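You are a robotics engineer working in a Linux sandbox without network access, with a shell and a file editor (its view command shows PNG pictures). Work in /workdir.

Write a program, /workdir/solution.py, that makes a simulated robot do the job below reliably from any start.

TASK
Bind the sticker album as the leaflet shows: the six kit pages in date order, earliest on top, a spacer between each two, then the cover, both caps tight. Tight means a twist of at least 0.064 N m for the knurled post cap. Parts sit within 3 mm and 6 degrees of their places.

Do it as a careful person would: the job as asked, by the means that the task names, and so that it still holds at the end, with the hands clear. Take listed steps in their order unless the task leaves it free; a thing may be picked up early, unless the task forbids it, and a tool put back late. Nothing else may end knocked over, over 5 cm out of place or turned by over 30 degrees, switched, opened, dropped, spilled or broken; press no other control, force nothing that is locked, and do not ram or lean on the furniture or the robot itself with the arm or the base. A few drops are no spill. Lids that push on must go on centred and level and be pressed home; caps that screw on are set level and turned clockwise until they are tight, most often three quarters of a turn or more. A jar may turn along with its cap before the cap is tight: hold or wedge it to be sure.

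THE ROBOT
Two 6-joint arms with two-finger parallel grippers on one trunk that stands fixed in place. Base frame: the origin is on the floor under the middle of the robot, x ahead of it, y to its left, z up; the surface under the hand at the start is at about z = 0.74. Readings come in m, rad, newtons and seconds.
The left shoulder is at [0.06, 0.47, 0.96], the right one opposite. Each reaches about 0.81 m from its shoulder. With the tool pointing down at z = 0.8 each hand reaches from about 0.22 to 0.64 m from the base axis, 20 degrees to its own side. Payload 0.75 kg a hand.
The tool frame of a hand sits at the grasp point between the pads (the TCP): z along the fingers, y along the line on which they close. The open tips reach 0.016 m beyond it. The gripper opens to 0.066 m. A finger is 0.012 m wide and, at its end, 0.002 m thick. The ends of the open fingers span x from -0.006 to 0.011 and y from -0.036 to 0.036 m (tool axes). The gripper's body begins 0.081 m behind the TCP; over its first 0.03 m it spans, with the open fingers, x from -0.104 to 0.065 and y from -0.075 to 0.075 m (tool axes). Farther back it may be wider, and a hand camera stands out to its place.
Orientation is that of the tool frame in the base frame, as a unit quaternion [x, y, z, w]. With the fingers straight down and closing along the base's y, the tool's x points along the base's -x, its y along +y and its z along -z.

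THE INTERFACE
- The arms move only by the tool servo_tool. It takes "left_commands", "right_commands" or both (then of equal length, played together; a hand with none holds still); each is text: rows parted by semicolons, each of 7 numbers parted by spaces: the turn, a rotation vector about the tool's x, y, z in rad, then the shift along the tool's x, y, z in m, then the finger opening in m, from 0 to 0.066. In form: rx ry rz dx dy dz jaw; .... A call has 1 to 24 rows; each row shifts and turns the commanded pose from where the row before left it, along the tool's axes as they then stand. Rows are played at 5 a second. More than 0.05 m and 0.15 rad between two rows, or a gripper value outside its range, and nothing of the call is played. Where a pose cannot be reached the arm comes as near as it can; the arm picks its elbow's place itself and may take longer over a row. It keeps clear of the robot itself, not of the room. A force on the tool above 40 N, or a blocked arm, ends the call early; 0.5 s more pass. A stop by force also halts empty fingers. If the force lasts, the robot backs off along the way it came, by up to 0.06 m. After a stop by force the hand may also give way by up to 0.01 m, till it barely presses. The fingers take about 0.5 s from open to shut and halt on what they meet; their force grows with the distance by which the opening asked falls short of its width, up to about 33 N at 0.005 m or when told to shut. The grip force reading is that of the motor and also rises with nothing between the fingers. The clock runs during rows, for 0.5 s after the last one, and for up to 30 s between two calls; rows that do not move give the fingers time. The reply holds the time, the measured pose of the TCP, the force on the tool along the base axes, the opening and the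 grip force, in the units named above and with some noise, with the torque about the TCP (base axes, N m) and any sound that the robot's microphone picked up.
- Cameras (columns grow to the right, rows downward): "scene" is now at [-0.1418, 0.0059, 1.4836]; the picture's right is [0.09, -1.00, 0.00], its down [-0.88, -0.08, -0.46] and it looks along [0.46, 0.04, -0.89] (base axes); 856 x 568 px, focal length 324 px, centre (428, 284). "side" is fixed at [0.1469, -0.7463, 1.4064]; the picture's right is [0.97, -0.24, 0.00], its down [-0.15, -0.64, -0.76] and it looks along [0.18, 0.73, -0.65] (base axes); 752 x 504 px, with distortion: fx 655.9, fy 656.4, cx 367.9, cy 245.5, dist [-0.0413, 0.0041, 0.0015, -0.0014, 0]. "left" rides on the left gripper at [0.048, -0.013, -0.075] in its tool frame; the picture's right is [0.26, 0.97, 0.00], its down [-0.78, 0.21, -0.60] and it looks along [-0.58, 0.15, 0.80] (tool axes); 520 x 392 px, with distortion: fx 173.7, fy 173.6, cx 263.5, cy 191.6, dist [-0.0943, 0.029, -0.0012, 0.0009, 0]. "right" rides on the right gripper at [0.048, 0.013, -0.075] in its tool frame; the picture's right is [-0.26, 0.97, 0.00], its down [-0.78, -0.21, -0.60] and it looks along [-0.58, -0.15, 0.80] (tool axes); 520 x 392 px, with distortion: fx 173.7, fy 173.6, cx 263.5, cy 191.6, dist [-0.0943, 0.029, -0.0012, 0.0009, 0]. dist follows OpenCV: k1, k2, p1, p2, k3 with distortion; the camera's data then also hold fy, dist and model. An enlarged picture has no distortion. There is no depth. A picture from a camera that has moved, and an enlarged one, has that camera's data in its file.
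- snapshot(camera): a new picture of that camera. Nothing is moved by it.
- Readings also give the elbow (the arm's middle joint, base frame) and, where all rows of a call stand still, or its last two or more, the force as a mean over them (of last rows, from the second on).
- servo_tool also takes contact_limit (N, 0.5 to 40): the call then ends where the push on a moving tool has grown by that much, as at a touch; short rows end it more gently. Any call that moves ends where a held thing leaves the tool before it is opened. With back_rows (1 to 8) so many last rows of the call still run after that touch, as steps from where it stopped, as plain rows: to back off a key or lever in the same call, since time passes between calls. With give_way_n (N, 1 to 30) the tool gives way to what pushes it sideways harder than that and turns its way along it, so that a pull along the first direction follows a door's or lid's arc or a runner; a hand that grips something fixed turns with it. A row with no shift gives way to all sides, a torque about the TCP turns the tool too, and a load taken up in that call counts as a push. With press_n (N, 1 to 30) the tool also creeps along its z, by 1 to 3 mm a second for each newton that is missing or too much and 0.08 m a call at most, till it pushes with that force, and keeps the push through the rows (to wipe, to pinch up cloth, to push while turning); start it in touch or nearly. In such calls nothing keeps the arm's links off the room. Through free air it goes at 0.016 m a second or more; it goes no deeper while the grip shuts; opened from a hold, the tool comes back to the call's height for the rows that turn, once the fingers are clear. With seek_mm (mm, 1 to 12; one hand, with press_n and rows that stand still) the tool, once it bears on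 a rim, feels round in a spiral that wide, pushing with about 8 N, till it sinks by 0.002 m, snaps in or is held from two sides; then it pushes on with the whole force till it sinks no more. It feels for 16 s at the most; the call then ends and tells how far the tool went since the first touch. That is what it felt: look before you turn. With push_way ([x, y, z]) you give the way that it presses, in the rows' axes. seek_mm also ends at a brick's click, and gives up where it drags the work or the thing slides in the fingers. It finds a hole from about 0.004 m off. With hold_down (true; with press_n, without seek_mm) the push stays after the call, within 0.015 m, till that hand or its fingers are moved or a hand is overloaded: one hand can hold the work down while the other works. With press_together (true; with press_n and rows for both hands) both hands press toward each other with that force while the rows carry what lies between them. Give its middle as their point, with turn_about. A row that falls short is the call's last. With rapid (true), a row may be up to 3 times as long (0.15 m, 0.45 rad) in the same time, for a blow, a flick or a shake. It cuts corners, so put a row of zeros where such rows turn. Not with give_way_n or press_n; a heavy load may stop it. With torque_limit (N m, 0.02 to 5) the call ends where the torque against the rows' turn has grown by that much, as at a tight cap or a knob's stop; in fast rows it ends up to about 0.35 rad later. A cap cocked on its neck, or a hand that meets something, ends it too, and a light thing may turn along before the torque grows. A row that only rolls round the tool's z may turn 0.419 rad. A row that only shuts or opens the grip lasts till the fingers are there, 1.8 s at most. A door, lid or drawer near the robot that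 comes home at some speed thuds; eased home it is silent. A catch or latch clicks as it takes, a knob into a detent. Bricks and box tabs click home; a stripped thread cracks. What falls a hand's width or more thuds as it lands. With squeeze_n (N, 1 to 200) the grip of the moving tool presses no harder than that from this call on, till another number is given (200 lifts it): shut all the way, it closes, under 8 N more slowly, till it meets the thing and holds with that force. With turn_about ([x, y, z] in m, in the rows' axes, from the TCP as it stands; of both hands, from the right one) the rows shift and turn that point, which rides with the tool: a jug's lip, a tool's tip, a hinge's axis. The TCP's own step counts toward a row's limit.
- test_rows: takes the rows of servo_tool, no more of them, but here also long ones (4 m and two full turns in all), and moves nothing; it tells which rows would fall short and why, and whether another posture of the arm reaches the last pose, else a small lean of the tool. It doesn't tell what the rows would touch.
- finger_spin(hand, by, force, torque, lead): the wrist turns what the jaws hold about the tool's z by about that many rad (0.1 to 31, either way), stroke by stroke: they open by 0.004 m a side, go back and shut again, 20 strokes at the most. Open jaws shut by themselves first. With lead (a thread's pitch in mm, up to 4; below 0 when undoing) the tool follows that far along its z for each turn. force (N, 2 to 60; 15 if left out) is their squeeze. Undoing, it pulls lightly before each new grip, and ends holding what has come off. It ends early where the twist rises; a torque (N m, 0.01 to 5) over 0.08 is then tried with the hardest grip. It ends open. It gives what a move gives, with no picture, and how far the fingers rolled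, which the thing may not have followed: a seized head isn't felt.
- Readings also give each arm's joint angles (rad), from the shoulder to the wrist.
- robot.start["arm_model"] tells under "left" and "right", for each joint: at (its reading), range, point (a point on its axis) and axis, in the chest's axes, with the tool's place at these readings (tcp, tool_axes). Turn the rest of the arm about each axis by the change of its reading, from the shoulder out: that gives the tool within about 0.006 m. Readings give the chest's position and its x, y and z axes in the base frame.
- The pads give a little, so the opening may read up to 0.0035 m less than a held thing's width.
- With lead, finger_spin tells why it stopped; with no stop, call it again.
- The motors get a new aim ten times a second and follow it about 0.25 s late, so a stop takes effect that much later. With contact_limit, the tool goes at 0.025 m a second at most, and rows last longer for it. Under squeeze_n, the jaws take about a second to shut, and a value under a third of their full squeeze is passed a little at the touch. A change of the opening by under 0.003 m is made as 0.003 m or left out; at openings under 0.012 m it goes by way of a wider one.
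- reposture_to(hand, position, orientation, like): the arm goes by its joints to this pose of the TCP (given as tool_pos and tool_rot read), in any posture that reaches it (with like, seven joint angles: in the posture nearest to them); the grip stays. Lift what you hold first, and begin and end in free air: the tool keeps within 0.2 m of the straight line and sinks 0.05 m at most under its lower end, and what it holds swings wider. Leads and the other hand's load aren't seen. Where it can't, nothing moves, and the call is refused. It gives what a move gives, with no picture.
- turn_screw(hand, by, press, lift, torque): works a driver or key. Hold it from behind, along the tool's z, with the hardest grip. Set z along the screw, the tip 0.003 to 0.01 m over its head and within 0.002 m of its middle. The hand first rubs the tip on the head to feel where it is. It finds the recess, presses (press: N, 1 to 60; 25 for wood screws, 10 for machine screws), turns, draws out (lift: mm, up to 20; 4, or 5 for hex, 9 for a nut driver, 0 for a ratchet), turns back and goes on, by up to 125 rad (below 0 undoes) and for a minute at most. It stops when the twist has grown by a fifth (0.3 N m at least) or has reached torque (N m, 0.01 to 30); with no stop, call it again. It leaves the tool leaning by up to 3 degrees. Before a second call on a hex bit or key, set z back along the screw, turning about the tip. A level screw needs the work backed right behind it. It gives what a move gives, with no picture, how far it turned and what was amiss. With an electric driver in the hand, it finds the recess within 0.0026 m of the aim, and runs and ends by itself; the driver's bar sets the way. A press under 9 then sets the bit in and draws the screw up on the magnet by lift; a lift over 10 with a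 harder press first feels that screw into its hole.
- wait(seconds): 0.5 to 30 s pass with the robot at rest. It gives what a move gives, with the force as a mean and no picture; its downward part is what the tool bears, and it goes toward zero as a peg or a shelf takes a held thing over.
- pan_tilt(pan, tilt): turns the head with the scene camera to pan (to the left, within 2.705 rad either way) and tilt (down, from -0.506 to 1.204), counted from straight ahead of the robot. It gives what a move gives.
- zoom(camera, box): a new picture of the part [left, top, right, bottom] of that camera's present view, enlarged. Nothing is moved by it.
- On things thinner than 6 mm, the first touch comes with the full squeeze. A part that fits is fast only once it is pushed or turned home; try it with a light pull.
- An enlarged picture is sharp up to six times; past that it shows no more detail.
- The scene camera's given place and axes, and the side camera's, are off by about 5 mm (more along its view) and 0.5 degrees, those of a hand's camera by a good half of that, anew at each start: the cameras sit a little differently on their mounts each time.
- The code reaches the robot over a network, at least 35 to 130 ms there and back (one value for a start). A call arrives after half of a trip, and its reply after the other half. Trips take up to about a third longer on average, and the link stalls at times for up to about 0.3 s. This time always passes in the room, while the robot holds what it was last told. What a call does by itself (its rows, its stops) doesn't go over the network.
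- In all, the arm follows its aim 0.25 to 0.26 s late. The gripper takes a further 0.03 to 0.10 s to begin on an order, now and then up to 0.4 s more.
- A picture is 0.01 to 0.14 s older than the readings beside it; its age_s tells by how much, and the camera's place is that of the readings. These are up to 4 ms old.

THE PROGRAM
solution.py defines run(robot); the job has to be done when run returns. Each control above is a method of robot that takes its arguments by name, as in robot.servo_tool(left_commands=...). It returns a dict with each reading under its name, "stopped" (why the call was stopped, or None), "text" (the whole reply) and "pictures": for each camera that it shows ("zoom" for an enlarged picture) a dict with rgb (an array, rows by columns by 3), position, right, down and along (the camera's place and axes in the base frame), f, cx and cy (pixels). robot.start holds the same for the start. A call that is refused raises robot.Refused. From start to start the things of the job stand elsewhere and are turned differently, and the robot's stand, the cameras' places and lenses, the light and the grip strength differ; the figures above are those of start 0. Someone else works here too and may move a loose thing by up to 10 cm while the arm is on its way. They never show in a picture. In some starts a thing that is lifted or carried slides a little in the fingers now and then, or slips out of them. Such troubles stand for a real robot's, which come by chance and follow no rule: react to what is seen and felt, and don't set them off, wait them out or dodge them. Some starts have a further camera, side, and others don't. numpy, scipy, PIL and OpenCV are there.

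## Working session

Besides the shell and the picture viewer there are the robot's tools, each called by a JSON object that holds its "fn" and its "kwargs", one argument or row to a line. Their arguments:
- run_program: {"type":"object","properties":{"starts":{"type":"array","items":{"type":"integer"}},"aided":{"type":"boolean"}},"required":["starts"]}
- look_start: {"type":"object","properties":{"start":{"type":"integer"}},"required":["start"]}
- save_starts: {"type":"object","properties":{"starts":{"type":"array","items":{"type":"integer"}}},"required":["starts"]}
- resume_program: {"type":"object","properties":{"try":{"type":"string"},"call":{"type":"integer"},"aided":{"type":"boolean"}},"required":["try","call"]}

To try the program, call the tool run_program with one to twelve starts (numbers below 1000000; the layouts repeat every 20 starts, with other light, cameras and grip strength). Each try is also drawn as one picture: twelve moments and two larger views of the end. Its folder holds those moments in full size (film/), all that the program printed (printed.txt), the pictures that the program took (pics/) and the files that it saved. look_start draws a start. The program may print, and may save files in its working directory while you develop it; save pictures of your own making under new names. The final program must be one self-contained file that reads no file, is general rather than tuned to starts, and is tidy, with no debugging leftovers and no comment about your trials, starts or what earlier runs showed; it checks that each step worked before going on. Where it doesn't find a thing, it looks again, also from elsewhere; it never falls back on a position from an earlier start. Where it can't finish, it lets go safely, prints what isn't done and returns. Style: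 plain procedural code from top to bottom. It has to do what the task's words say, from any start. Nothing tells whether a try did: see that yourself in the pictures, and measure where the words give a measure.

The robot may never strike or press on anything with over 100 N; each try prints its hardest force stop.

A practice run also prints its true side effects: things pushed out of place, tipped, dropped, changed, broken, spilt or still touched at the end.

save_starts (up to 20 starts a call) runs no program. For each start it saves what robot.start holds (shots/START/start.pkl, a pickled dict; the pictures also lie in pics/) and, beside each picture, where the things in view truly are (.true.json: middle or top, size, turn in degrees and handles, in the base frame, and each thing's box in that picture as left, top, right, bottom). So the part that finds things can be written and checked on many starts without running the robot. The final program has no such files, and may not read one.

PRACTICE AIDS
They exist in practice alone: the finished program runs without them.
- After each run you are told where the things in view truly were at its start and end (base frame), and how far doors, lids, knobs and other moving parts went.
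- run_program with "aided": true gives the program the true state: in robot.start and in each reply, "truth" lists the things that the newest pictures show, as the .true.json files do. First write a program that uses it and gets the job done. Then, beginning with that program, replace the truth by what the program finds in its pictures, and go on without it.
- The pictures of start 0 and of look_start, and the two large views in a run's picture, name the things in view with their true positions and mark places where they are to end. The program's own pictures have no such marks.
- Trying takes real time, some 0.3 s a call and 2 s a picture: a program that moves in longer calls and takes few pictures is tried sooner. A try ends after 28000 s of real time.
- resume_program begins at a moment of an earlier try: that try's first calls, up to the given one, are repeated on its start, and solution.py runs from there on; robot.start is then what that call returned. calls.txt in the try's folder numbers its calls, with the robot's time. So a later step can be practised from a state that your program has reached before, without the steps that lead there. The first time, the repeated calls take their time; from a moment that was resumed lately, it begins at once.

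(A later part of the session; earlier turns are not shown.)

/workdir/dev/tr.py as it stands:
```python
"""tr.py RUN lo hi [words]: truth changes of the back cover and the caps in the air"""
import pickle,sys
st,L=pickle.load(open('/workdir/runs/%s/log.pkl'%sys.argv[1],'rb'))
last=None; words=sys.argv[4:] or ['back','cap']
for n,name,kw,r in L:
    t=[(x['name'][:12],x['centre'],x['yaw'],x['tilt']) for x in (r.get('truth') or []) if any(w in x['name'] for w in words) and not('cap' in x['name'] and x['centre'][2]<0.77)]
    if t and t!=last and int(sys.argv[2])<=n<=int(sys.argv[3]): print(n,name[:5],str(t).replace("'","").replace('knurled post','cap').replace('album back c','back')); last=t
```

```bash
cd /workdir; grep "PLAN\|SEATED\|TAP\|STROKES\|Trying\|stopped\|END" runs/022_start18/debug.txt | cut -c1-170; echo; grep "PLAN\|SEATED\|TAP\|STROKES\|Trying\|stopped\|END" runs/022_start6/debug.txt | cut -c1-150
```

```text
  12 [10 s, real 23] PLAN green left cost 3.6 x -100 pitch 24 direct yaws -0 -0 d 575
  31 TAP green 0 0.0045 [-0.3  0.4 33.6  0.2 -0.4 -0.1] [-0.5  1.  33.6  0.2 -0.5 -0. ] [-0.5 -0.3  1.7]
  35 SEATED green 54 1.00 [ 0.  -0.   0.1 -0.1  0.  -0.3]
  35 [53 s, real 79] PLAN spacer 0 right cost 30.9 x 0 pitch 9 (array([-0.06, -0.13,  0.  ]), 0)
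  59 [82 s, real 136] PLAN spacer 0 left cost 19.6 x -3 pitch 48 direct yaws -0 -0 d 586
 100 [138 s, real 233] PLAN spacer 0 left cost 22.4 x -3 pitch 48 direct yaws 0 -0 d 585
 126 TAP spacer 0 0 0.0045 [  0.3  -0.7  36.    0.1 -11.6  -0.3] [ -0.   -0.5  35.7   0.3 -11.7  -0.1] [-4.2  5.5  2.2]
 130 SEATED spacer 35 0.88 [ 0.   1.  -0.6  0.6 -0.1  0.6]
 130 [180 s, real 297] PLAN purple right cost 13.9 x -70 pitch 12 (array([-0.04, -0.13,  0.  ]), 0)
 150 [209 s, real 345] PLAN purple left cost 2.5 x -85 pitch 27 direct yaws -0 -0 d 573
 170 TAP purple 0 0.0045 [-0.4 -0.5 33.6  0.1  0.2 -0.1] [-0.3  0.1 33.2  0.2  0.2 -0. ] [-0.9  2.3  1.1]
 174 SEATED purple 54 1.00 [ 0.   0.1 -0.7 -0.1 -0.  -0.1]
 174 [251 s, real 407] PLAN spacer 1 right cost 29.3 x 0 pitch 9 (array([-0.06, -0.11,  0.  ]), 0)
 198 [278 s, real 460] PLAN spacer 0 left cost 17.9 x -3 pitch 48 direct yaws 0 -0 d 585
 225 TAP spacer 0 0 0.0045 [ 0.7 -0.7 36.4 -0.1 -2.6 -0.1] [ 0.3 -0.2 36.3 -0.  -2.5 -0.1] [-2.2  2.6  1.5]
 229 SEATED spacer 34 0.85 [ 0.  -0.4  0.1 -0.1 -0.4 -0.4]
 229 [318 s, real 533] PLAN orange left cost 2.4 x -85 pitch 27 direct yaws -0 -0 d 573
 254 TAP orange 0 0.0045 [-0.3 -0.6 34.4 -0.1 -0.4 -0.4] [-0.5 -0.2 34.2 -0.1 -0.4 -0.3] [ 1.1 -0.2  1.4]
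 258 SEATED orange 54 1.00 [ 0.   0.4  0.  -0.1 -0.   0.3]
 258 [357 s, real 606] PLAN spacer 3 left cost 28.9 x 0 pitch 9 (array([-0.15, -0.08,  0.  ]), 0)
 283 [384 s, real 665] PLAN spacer 0 left cost 17.4 x -3 pitch 48 direct yaws -0 -0 d 585
 320 [432 s, real 771] PLAN spacer 0 left cost 21.1 x -3 pitch 48 direct yaws -0 -0 d 584
 347 TAP spacer 0 0 0.0045 [  1.   -1.7  40.1  -0.4 -17.5  -0.3] [  0.9  -1.3  40.   -0.4 -17.8  -0.5] [-5.1  3.7  4.6]
 350 TAP spacer 0 0 0.0065 [  1.2  -2.9  37.7  -0.5 -18.3  -1.1] [  0.4  -2.5  39.9  -0.3 -31.7  -1.1] [-3.7  4.5  5.4]
 353 left arm stopped: stopped in row 4 (left hand): the arm was blocked (hand on something outside); the commanded pose is now the measured one
 366 [488 s, real 907] PLAN spacer 0 left cost 25.6 x -3 pitch 48 direct yaws -0 -0 d 585
 407 [539 s, real 1018] PLAN spacer 0 left cost 29.6 x -3 pitch 48 direct yaws -1 -0 d 585
 444 [588 s, real 1127] PLAN spacer 0 left cost 33.5 x -3 pitch 48 direct yaws -1 -0 d 585
 479 [635 s, real 1227] PLAN spacer 0 left cost 37.4 x -3 pitch 48 direct yaws -1 -0 d 585
 501 TAP spacer 0 0 0.0045 [  0.3  -0.6  33.6  -0.5 -12.   -0.4] [  0.7  -0.1  33.3  -0.7 -12.3  -0.7] [-3.5  4.2  1.9]
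 505 SEATED spacer 34 0.85 [-0.   1.  -0.1  0.3 -0.3 -0.5]
 505 [671 s, real 1290] PLAN brown left cost 4.1 x -115 pitch 18 direct yaws -0 -0 d 575
 533 TAP brown 0 0.0045 [-0.7  0.3 32.9  0.1 -0.6 -0.1] [-1.   0.5 32.5  0.1 -0.6 -0.1] [-1.5  2.5  1.2]
 537 SEATED brown 54 1.00 [ 0.   0.3  0.2 -0.1 -0.1 -0.1]
 537 [714 s, real 1370] PLAN spacer 2 left cost 28.3 x 0 pitch 6 (array([-0.15, -0.08,  0.  ]), 0)
 561 [741 s, real 1428] PLAN spacer 0 left cost 17.0 x -3 pitch 48 direct yaws 0 -0 d 585
 607 [795 s, real 1520] PLAN spacer 0 left cost 21.1 x -3 pitch 48 direct yaws -0 -0 d 585
 620 [823 s, real 1570] PLAN spacer 0 left cost 28.3 x -3 pitch 45 direct yaws -15 -0 d 590
 655 [869 s, real 1654] PLAN spacer 0 left cost 32.7 x -3 pitch 45 direct yaws -15 -0 d 590
 672 [897 s, real 1710] PLAN spacer 0 left cost 33.7 x -3 pitch 45 direct yaws -16 -0 d 590
 689 [925 s, real 1766] PLAN spacer 0 left cost 36.7 x 0 pitch 12 (array([-0.07, -0.07,  0.  ]), 0)
 723 [965 s, real 1851] PLAN spacer 0 left cost 25.3 x -3 pitch 48 direct yaws -0 -0 d 585
 759 [1010 s, real 1963] PLAN spacer 0 left cost 29.4 x -3 pitch 48 direct yaws -1 -0 d 585
 792 TAP spacer 0 0 0.0045 [ -0.3  -0.3  36.8  -0.5 -12.9  -0.3] [ -0.6   0.1  36.8  -0.5 -13.   -0.3] [-2.8  2.1  2. ]
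 795 TAP spacer 0 0 0.0065 [  0.7  -1.4  34.6  -0.7 -13.   -0.3] [  0.4  -1.   34.3  -0.4 -13.   -0. ] [-6.1  7.2  1.7]
 799 SEATED spacer 35 0.88 [ 0.  -0.8 -0.1 -0.   0.  -0.2]
 799 [1059 s, real 2083] PLAN blue right cost 14.0 x -70 pitch 9 (array([-0.04, -0.13,  0.  ]), 0)
 821 [1089 s, real 2139] PLAN blue left cost 2.7 x -85 pitch 27 direct yaws -0 -0 d 573
 842 TAP blue 0 0.0045 [-0.4 -0.6 36.9 -0.  -0.4  0.1] [-0.6 -0.2 36.6  0.1 -0.5  0.1] [ 1.8 -1.2  1. ]
 844 TAP blue 0 0.0065 [-0.4  1.  32.   0.3 -0.9 -0.1] [-0.5  1.2 31.8  0.3 -0.9 -0.1] [-1.1  2.4  2.1]
 848 SEATED blue 54 1.00 [ 0.   0.4  0.4 -0.   0.  -0.4]
 848 [1133 s, real 2218] PLAN spacer 0 left cost 28.5 x 0 pitch 9 (array([-0.15, -0.08,  0.  ]), 0)
 872 [1159 s, real 2278] PLAN spacer 0 left cost 17.1 x -3 pitch 48 direct yaws -0 -0 d 585
 902 TAP spacer 0 0 0.0045 [  1.9  -2.5  40.5  -1.  -14.6  -0.4] [  1.7  -2.1  40.3  -0.9 -14.6  -0.4] [-4.5  4.4  3.6]
 905 TAP spacer 0 0 0.0065 [  2.8  -3.   40.6  -1.3 -15.2  -0.1] [  2.2  -3.   40.8  -1.1 -16.2  -0.2] [-3.3  1.4  7. ]
 921 [1218 s, real 2443] PLAN spacer 0 left cost 21.1 x -3 pitch 48 direct yaws -1 -0 d 585
 948 TAP spacer 0 0 0.0045 [  0.6  -1.1  37.8  -1.  -20.6  -0.6] [  0.3  -0.9  37.7  -1.  -20.6  -0.8] [-1.6  2.6  2.3]
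 951 TAP spacer 0 0 0.0065 [  1.4  -1.8  35.4  -1.1 -20.5  -0.7] [  1.6  -1.3  35.5  -1.1 -21.1  -0.9] [-8.2  9.7  5.5]
 955 SEATED spacer 34 0.85 [ 0.  -1.3  1.1 -0.2 -0.1  0.5]
 955 [1263 s, real 2544] PLAN red left cost 2.5 x -100 pitch 24 direct yaws -0 -0 d 570
 977 TAP red 0 0.0045 [-0.4  0.2 35.6  0.2 -0.5 -0.3] [-0.8  0.7 40.   0.3 -3.2 -0.2] [-2.6  2.8  1.6]
 984 TAP red 1 0.0045 [-0.2 -0.3 33.8  0.4 -0.7 -0. ] [-0.3  0.  33.3  0.4 -0.8 -0.1] [-3.7  5.2  1.2]
 988 SEATED red 54 1.00 [ 0.  -0.1  0.1 -0.1 -0.  -0.1]
 988 [1309 s, real 2635] PLAN cover left cost 13.4 x -110 pitch 48 direct yaws -0 -0 d 520
 990 Trying again: the left arm does not reach there
 994 [1320 s, real 2655] PLAN cover left cost 13.4 x -110 pitch 48 direct yaws -0 -0 d 520
 996 Trying again: the left arm does not reach there
1000 [1339 s, real 2680] PLAN cover left cost 13.4 x -110 pitch 48 direct yaws -0 -0 d 520
1002 Trying again: the left arm does not reach there
1006 [1357 s, real 2704] PLAN cover left cost 13.4 x -110 pitch 48 direct yaws -0 -0 d 520
1008 Trying again: the left arm does not reach there
1012 [1375 s, real 2730] PLAN cover left cost 13.4 x -110 pitch 48 direct yaws -0 -0 d 520
1014 Trying again: the left arm does not reach there
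1018 [1393 s, real 2755] PLAN cover left cost 13.4 x -110 pitch 48 direct yaws -0 -0 d 520
1020 Trying again: the left arm does not reach there
1024 [1412 s, real 2780] PLAN cover left cost 13.4 x -110 pitch 48 direct yaws -0 -0 d 520
1026 Trying again: the left arm does not reach there
1030 [1430 s, real 2805] PLAN cover left cost 13.4 x -110 pitch 48 direct yaws -0 -0 d 520
1032 Trying again: the left arm does not reach there
1036 [1448 s, real 2831] PLAN cover left cost 13.4 x -110 pitch 48 direct yaws -0 -0 d 520
1038 Trying again: the left arm does not reach there
1042 [1467 s, real 2854] PLAN cover left cost 13.4 x -110 pitch 48 direct yaws -0 -0 d 520
1044 Trying again: the left arm does not reach there
END sim 1486 real 2879

  12 [11 s, real 27] PLAN green left cost 17.2 x -70 pitch 0 (array([-0.15, -0.06,  0.  ]), -90)
  33 [55 s, real 86] PLAN green right cost 4.0 x -70 pitch 0 direct yaws -90 0 d 539
  53 TAP green 0 0.0045 [-0.5  0.5 35.7 -0.1  0.  -0.5] [-0.7  0.6 36.5  0.  -0.7 -0.4] [ 1.4  2.  -0.1]
  57 SEATED green 54 1.00 [0.  0.5 0.4 0.2 0.  0. ]
  57 [102 s, real 153] PLAN spacer 3 right cost 0.5 x 0 pitch 9 direct yaws 0 0 d 559
  80 TAP spacer 3 0 0.0045 [-0.8 -0.5 34.8  0.3  0.3  0. ] [-1.4 -0.5 35.   0.2  0.3  0.1] [-0.5  0.   2.1]
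  84 SEATED spacer 36 0.92 [ 0.   0.3 -0.  -0.3 -0.4 -0.1]
  84 [133 s, real 205] PLAN purple right cost 0.2 x -70 pitch 9 direct yaws 0 0 d 506
 109 TAP purple 0 0.0045 [-1.  -0.8 34.4 -0.2  0.4  0. ] [-1.1 -0.5 34.8 -0.1  0.4  0.2] [ 1.2 -0.3  0.8]
 113 SEATED purple 54 1.00 [ 0.  -0.4  0.4  0.2  0.   0. ]
 113 [170 s, real 259] PLAN spacer 0 right cost 0.5 x 0 pitch 6 direct yaws 0 0 d 566
 140 TAP spacer 0 0 0.0045 [-0.5  0.2 35.9  0.   0.1 -0.1] [-0.7  0.2 36.  -0.1  0.2 -0.1] [1.2 1.4 1.4]
 144 SEATED spacer 36 0.92 [ 0.  -0.2 -0.6 -0.6 -0.  -0.6]
 144 [203 s, real 321] PLAN orange right cost 0.5 x -70 pitch 12 direct yaws 0 0 d 498
 164 TAP orange 0 0.0045 [ 0.2 -0.3 35.4 -0.1  0.  -0.1] [-0.3  0.1 35.4  0.  -0.  -0.1] [1.4 1.4 0.5]
 168 SEATED orange 54 1.00 [-0.  -0.3 -0.2  0.2 -0.1 -0.1]
 168 [236 s, real 373] PLAN spacer 1 right cost 1.5 x 0 pitch 6 direct yaws 0 0 d 566
 195 TAP spacer 1 0 0.0045 [-1.1 -0.1 34.5 -0.1  0.5 -0.1] [-1.4  0.2 34.4 -0.1  0.6 -0.2] [-1.3 -3.6  0.7]
 199 SEATED spacer 36 0.90 [ 0.   0.1 -0.2 -0.4 -1.1 -0.4]
 199 [268 s, real 441] PLAN brown left cost 10.2 x -100 pitch 18 (array([0.13, 0.04, 0.01]), 0)
 219 [296 s, real 498] PLAN brown right cost 0.4 x -70 pitch 12 direct yaws 0 0 d 498
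 239 TAP brown 0 0.0045 [-0.  -0.3 34.6 -0.3 -0.3  0.1] [-0.3  0.2 34.6 -0.3 -0.3  0.1] [0.5 1.3 0.6]
 243 SEATED brown 54 1.00 [ 0.  -0.3 -0.1  0.1 -0.2  0. ]
 243 [334 s, real 557] PLAN spacer 1 left cost 8.0 x 0 pitch 9 (array([-0.1 ,  0.12,  0.01]), 0)
 273 [366 s, real 630] PLAN spacer 0 right cost 0.5 x 0 pitch 9 direct yaws -0 0 d 557
 305 TAP spacer 0 0 0.0045 [-1.  -0.2 34.8  0.   0.3  0.1] [-1.6 -0.1 34.7 -0.3  0.5 -0.1] [-1.4 -1.7  2.5]
 309 SEATED spacer 36 0.90 [ 0.   0.1  0.7 -0.3 -0.7  0.4]
 309 [410 s, real 726] PLAN blue right cost 0.2 x -70 pitch 9 direct yaws 0 0 d 506
 329 TAP blue 0 0.0045 [-0.2 -0.1 34.6  0.1  0.3  0. ] [-0.6 -0.1 34.7  0.2  0.3  0. ] [1.1 0.9 0.9]
 333 SEATED blue 54 1.00 [ 0.  -0.4 -0.1  0.1 -0.2 -0.1]
 333 [439 s, real 784] PLAN spacer 1 left cost 8.1 x 0 pitch 9 (array([-0.1 ,  0.12,  0.01]), 0)
 357 [466 s, real 845] PLAN spacer 0 right cost 0.5 x 0 pitch 9 direct yaws 0 0 d 557
 388 TAP spacer 0 0 0.0045 [ 0.   0.3 36.3 -0.  -0.1 -0. ] [-0.5  0.7 36.2 -0.3  0.1 -0.2] [1.  0.9 1.4]
 392 SEATED spacer 34 0.85 [ 0.  -0.6  0.4 -0.5 -0.4 -0.1]
 392 [512 s, real 945] PLAN red right cost 5.6 x -100 pitch 30 direct yaws 0 0 d 437
 412 TAP red 0 0.0045 [ 0.6 -0.1 35.2 -0.1 -0.2  0.1] [-0.   0.4 35.3 -0.1 -0.3  0.2] [1.7 1.5 0.2]
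 416 SEATED red 54 1.00 [ 0.  -0.5  0.4  0.1 -0.1 -0.1]
 416 [543 s, real 1007] PLAN cover right cost 0.3 x -65 pitch 9 direct yaws 0 0 d 509
 444 TAP cover 0 0.0045 [-0.2 -0.7 37.9 -0.1  0.2 -0.2] [-0.7 -0.3 38.1 -0.   0.1 -0.1] [-0.5  1.   1.6]
 448 SEATED cover 28 1.00 [ 0.  -0.6 -0.3 -0.1  0.3 -0.1]
 448 [576 s, real 1072] PLAN cap 1 right cost 0.4 x 1 pitch 9 direct yaws 90 45 d 563
 470 TAP cap 1 0 0.0055 [ 0.3  0.1 35.   0.3  0.5 -0.3] [-0.4  0.3 35.2  0.4  0.3 -0.2] [2.1 0.5 1. ]
 474 [600 s, real 1141] PLAN cap 0 right cost 0.2 x 1 pitch 6 direct yaws 90 15 d 552
 506 TAP cap 0 0 0.0055 [ 0.2  0.4 34.9  0.1 -0.  -0.3] [-0.1  0.5 35.1  0.1 -0.  -0.2] [ 0.8 -0.4  4.2]
 510 [635 s, real 1222] STROKES right pitch 16 from 95 to -20 worst 0.4
 589 [793 s, real 2170] STROKES right pitch 4 from 95 to -55 worst 0.8
END sim 942 real 2966
```

```bash
cd /workdir && awk '/STROKES/{f=1} f' runs/022_start6/debug.txt | cut -c1-130 | sed 's/False 0 (0, //; s/sd \[.*//' | head -75; python dev/tr.py 022_start6 0 910 board | cut -c1-120 | head -40
```

```text
 510 [635 s, real 1222] STROKES right pitch 16 from 95 to -20 worst 0.4
 512   look right 0.65 [(86, 78), (46, 34)]) moved [ 0.6 -0.7 -0.9  0.5  0.1  0.1] 
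 514   look right 0.56 [(63, 59), (33, 22)]) moved [ 0.1 -0.1 -0.3 -0.   0.1 -0. ] 
 516   look right 0.56 [(63, 59), (30, 20)]) moved [-0.2  0.  -0.2 -0.3  0.2 -0. ] 
 517   open [-0.9 -0.5 -1.  -0.3  0.6  0.2] [-5.2 -6.2  0. ] [ 0.1  -0.03 -0.01] 29.0
 518   look right 0.86 [(75, 73), (45, 44)]) moved [-0.1  0.2  0.2  0.1  0.4 -0. ] 
 519   open [-0.4 -1.3 -0.6  0.3  0.3 -0.2] [-5.5 -4.2  0.3] [ 0.03 -0.06  0.02] 29.0
 520   shut [ 1.1 -1.9 -0.2  0.1  0.1 -0.3] [-5.8 -4.1  0.2] [ 0.08  0.   -0.07] 15.0
 521   turned [-0.5 -2.1  0.4  0.1  0.3 -0.2] [ 1.5 -0.8  5.5] [ 0.08 -0.05  0.03] 15.0
 522 stroke 0.32 turns [0.] [-0.25 -1.06  0.  ]
 523   open [ 0.5 -0.6 -0.7  0.2  0.2 -0.4] [-6.9 -4.4  0.7] [ 0.01 -0.08  0.01] 29.7
 524   look right 0.63 [(62, 58), (29, 22)]) moved [ 1.   1.  -0.5 -0.5  0.2  0.1] 
 525   shut [ 2.3  0.3  0.3 -0.2 -0.1  0.1] [-6.2 -3.7  0.9] [ 0.08 -0.09 -0.06] 15.0
 526   turned [-1.5  0.1  0.7  0.4  0.6 -0.1] [3.3 1.7 3.9] [ 0.22 -0.15  0.04] 14.7
 527 stroke 0.64 turns [-0.01  0.  ] [-1.03 -1.01  0.  ]
 528   open [ 0.8  0.1  0.3 -0.2 -0.1 -0.2] [-6.2 -3.1  0.7] [ 0.   -0.09  0.  ] 29.7
 529   shut [ 1.1  0.2  0.6  0.1 -0.  -0.1] [-5.1 -3.3  0.8] [-0.03 -0.1   0.01] 15.0
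 530   turned [-0.4 -1.4  1.   0.1  0.3 -0.1] [2.7 0.  4. ] [ 0.19 -0.09  0.05] 15.0
 531 stroke 0.96 turns [0.   0.01] [-1.21 -1.7   0.  ]
 532   open [ 0.2 -0.7 -0.8 -0.1  0.1  0.2] [-6.1 -4.4 -0.3] [ 0.02 -0.09 -0.03] 30.0
 533   look right 0.57 [(62, 59), (29, 20)]) moved [ 0.4  1.3  0.2 -0.6  0.1  0. ] 
 534   shut [ 0.7  1.  -0.7 -0.   0.1  0.3] [-1.6 -0.9  1.9] [-0.13  0.1   0.01] 14.7
 535   turned [-1.1  1.2  1.1  0.3  0.1 -0.1] [4.5 2.9 4.3] [ 0.28 -0.12  0.08] 14.7
 536 stroke 1.28 turns [0.01 0.04] [-1.76 -1.1   0.  ]
 537   open [ 0.  -0.4 -0.8  0.1  0.1 -0.1] [-4.4 -2.3  0.3] [ 0.02 -0.07 -0.02] 29.7
 538   shut [ 0.6 -0.8 -0.7  0.1 -0.1  0.1] [-6.5 -3.9  0.7] [ 0.09 -0.04 -0.08] 15.0
 539   turned [-0.3 -0.1  0.8  0.2  0.3 -0.1] [3.3 2.4 4.5] [ 0.28 -0.21  0.06] 15.0
 540 stroke 1.60 turns [0.03 0.01] [-1.89 -1.15  0.  ]
 541   open [ 0.3 -0.4 -0.9  0.   0.1 -0.4] [-7.5 -4.   0.1] [ 0.04 -0.09 -0.06] 30.0
 542   look right 0.56 [(63, 60), (30, 20)]) moved [ 0.6 -0.   0.2 -0.3  0.1  0.1] 
 543   shut [ 0.9 -0.3 -0.6 -0.   0.   0.3] [-2.7 -1.3  0.9] [-0.05 -0.02 -0.04] 14.7
 544   turned [-0.4  0.3  0.8  0.5  0.4 -0. ] [3.8 1.4 3.4] [ 0.17 -0.17  0.07] 14.7
 545 stroke 1.92 turns [0.   0.02] [-2.09 -1.    0.  ]
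 546   open [ 0.2  0.4 -1.2  0.1  0.1  0.1] [-5.8 -4.1  0.7] [ 0.   -0.12  0.01] 29.7
 547   shut [ 0.3  0.7 -0.9 -0.1  0.1  0.4] [-6.4 -4.2  0.9] [ 0.12 -0.06 -0.03] 15.0
 548   turned [-0.1 -0.5  0.8  0.1  0.3 -0.3] [4.  1.9 4.2] [ 0.28 -0.13  0.03] 15.0
 549 stroke 2.24 turns [ 0.02 -0.02] [-2.12 -1.25  0.  ]
 550   open [-0.9 -0.2 -0.7 -0.1  0.1  0.2] [-6.1 -3.9  0.5] [ 0.02 -0.1  -0.01] 30.0
 551   look right 0.57 [(63, 60), (29, 20)]) moved [ 1.2  1.4 -0.  -0.3  0.1  0.1] 
 552   shut [ 0.4  1.6 -0.4  0.   0.3  0.5] [-5.7 -3.2  0.2] [-0.06  0.04  0.  ] 14.7
 553   turned [-0.3  0.6  0.9  0.3  0.5 -0.1] [3.  1.6 3.9] [ 0.21 -0.15  0.01] 14.7
 554 stroke 2.56 turns [-0.01 -0.03] [-2.28 -0.93  0.  ]
 555   open [ 0.1  0.2 -0.3  0.   0.1  0.1] [-5.8 -4.4  0.7] [ 0.   -0.09 -0.01] 29.7
 556   shut [ 0.3  0.3 -0.2  0.   0.1  0.3] [-4.2 -2.4 -0.1] [-0.01  0.04 -0.03] 15.0
 557   turned [ 0.  -0.3  0.8  0.4  0.4 -0. ] [5.  2.2 2.2] [ 0.29 -0.25  0.03] 15.0
 558 stroke 2.88 turns [-0.03 -0.01] [-2.26 -1.07  0.  ]
 559   open [ 0.1  0.3 -1.8  0.1  0.1  0.1] [-3.8 -1.5  0.3] [-0.02 -0.01 -0.01] 30.0
 560   look right 0.63 [(62, 58), (29, 22)]) moved [ 0.9  0.4  0.  -0.5  0.1  0. ] 
 561   shut [ 1.   1.  -1.8  0.   0.   0.2] [-0.6 -1.3  2.9] [-0.12  0.06 -0.01] 14.7
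 562   turned [-0.6  0.5  1.3  0.3  0.5  0.1] [3.6 2.3 3.5] [ 0.28 -0.12  0.04] 14.7
 563 stroke 3.19 turns [-0.01  0.  ] [-2.56 -0.83  0.  ]
 564   open [-0.7  0.3 -0.5 -0.3 -0.3  0.1] [-6.9 -4.3  0.1] [ 0.01 -0.1   0.  ] 29.7
 565   shut [-0.   0.4 -0.8 -0.2 -0.1  0.4] [-0.5 -1.2  1.4] [-0.09  0.15  0.07] 15.0
 566   turned [-0.1 -0.6  0.4  0.1  0.3 -0.2] [4.  2.2 3.8] [ 0.28 -0.21  0.04] 15.0
 567 stroke 3.51 turns [0. 0.] [-2.63 -1.14  0.  ]
 568   open [ 0.3 -0.5 -0.6  0.   0.   0.2] [-6.9 -4.1  0.7] [ 0.02 -0.09  0.01] 30.0
 569   look right 0.57 [(62, 60), (29, 20)]) moved [ 1.8  1.  -0.2 -0.5  0.2  0.2] 
 570   shut [ 1.8  0.8 -0.7 -0.1 -0.1  0.6] [-5.4 -4.2  0.4] [ 0.11 -0.08 -0.01] 14.7
 571   turned [ 0.8 -0.1  1.4  0.4  0.2 -0. ] [5.  1.8 4.2] [ 0.32 -0.15  0.05] 14.7
 572 stroke 3.83 turns [0.   0.01] [-2.22 -1.18  0.  ]
 573   open [-0.6 -0.1 -4.6 -0.1  0.5  0.1] [ 4.3  4.9 -2.4] [-0.07  0.05 -0.04] 29.7
 574   shut [-0.9 -0.9 -5.2  0.   0.3  0.2] [ 5.   5.2 -0.7] [-0.02  0.11 -0.02] 14.5
 575   turned [-0.7  0.1  0.3  0.2  0.4 -0.3] [4.8 2.1 2.6] [ 0.25 -0.17  0.04] 14.5
 576 stroke 3.96 turns [0.01 0.  ] [-2.22 -1.18  0.  ]
 577   open [-0.2  0.6 -3.  -0.   0.2  0. ] [ 4.5  4.3 -2. ] [-0.09  0.02  0.  ] 30.5
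 578   look right 0.50 [(52, 50), (44, 25)]) moved [ 1.7  2.5 -0.6 -0.2 -0.1 -0.2] 
 579   shut [ 1.3  2.8 -3.5  0.1  0.4 -0.1] [ 4.6  3.9 -0.9] [-0.01  0.01  0.01] 15.0
 580   turned [-1.5  2.   0.8  0.4  0.4  0.4] [3.7 2.6 3.8] [ 0.29 -0.21  0.09] 15.0
 581 stroke 4.04 turns [0.   0.05] [-2.22 -1.18  0.  ]
 582   open [-0.7 -0.1 -3.3 -0.   0.2  0. ] [ 5.1  4.3 -1.8] [-0.07  0.05  0.01] 30.0
 583   shut [-1.1  0.5 -2.5  0.2  0.1  0.3] [4.7 4.6 0.9] [-0.03  0.01 -0.02] 15.0
 584   turned [-2.6  1.8  0.   0.3  0.3  0.8] [2.9 1.  4.1] [ 0.15 -0.1   0.19] 14.5
 585 stroke 4.12 turns [0.05 0.15] [-2.22 -1.18  0.  ]
 586   open [-1.6 -0.1 -2.   0.1  0.   0.1] [ 4.4  4.4 -1.3] [-0.05  0.01 -0.02] 29.5
 587   look right 0.55 [(55, 53), (45, 28)]) moved [ 0.7  0.8  0.1 -0.1 -0.3  0.1] 
1 servo [(album board, [0.39, -0.07, 0.748], -90.0, 0)]
526 servo [(album board, [0.389, -0.07, 0.748], -90.0, 0)]
530 servo [(album board, [0.388, -0.071, 0.748], -90.0, 0)]
548 servo [(album board, [0.387, -0.072, 0.748], -90.0, 0)]
557 servo [(album board, [0.386, -0.072, 0.748], -90.0, 0)]
562 servo [(album board, [0.386, -0.073, 0.748], -90.0, 0)]
566 servo [(album board, [0.385, -0.073, 0.748], -91.0, 0)]
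571 servo [(album board, [0.384, -0.074, 0.748], -91.0, 0)]
575 servo [(album board, [0.383, -0.074, 0.748], -91.0, 0)]
580 servo [(album board, [0.383, -0.075, 0.748], -91.0, 0)]
584 servo [(album board, [0.382, -0.075, 0.748], -91.0, 0)]
599 servo [(album board, [0.381, -0.075, 0.748], -91.0, 0)]
617 servo [(album board, [0.38, -0.075, 0.748], -91.0, 0)]
```

```bash
cd /workdir; ls; ls dev; wc -l dev/[a-h]_*.py dev/main.py
```

```text
__pycache__
dev
pics
runs
shots
solution.py
start0
tmp
a_geom.py
an1.py
an10.py
an11.py
an12.py
an13.py
an14.py
an15.py
an16.py
an17.py
an18.py
an19.py
an2.py
an3.py
an4.py
an5.py
an6.py
an7.py
an8.py
an9.py
b_vis.py
build.sh
c_arm.py
cap_plan_test.py
d_look.py
e_hand.py
exp1.py
exp10.py
exp11.py
exp12.py
exp2.py
exp3.py
exp4.py
exp5.py
exp6.py
exp7.py
exp8.py
exp9.py
f_plan.py
fit0.py
g_stack.py
h_caps.py
kin.py
logwrap.py
main.py
o1.py
o2.py
pic.py
plan_test.py
relook.py
replay.py
state.py
tr.py
util.py
   97 dev/a_geom.py
  250 dev/b_vis.py
  201 dev/c_arm.py
  241 dev/d_look.py
  120 dev/e_hand.py
  122 dev/f_plan.py
  266 dev/g_stack.py
  132 dev/h_caps.py
   73 dev/main.py
 1502 total
```

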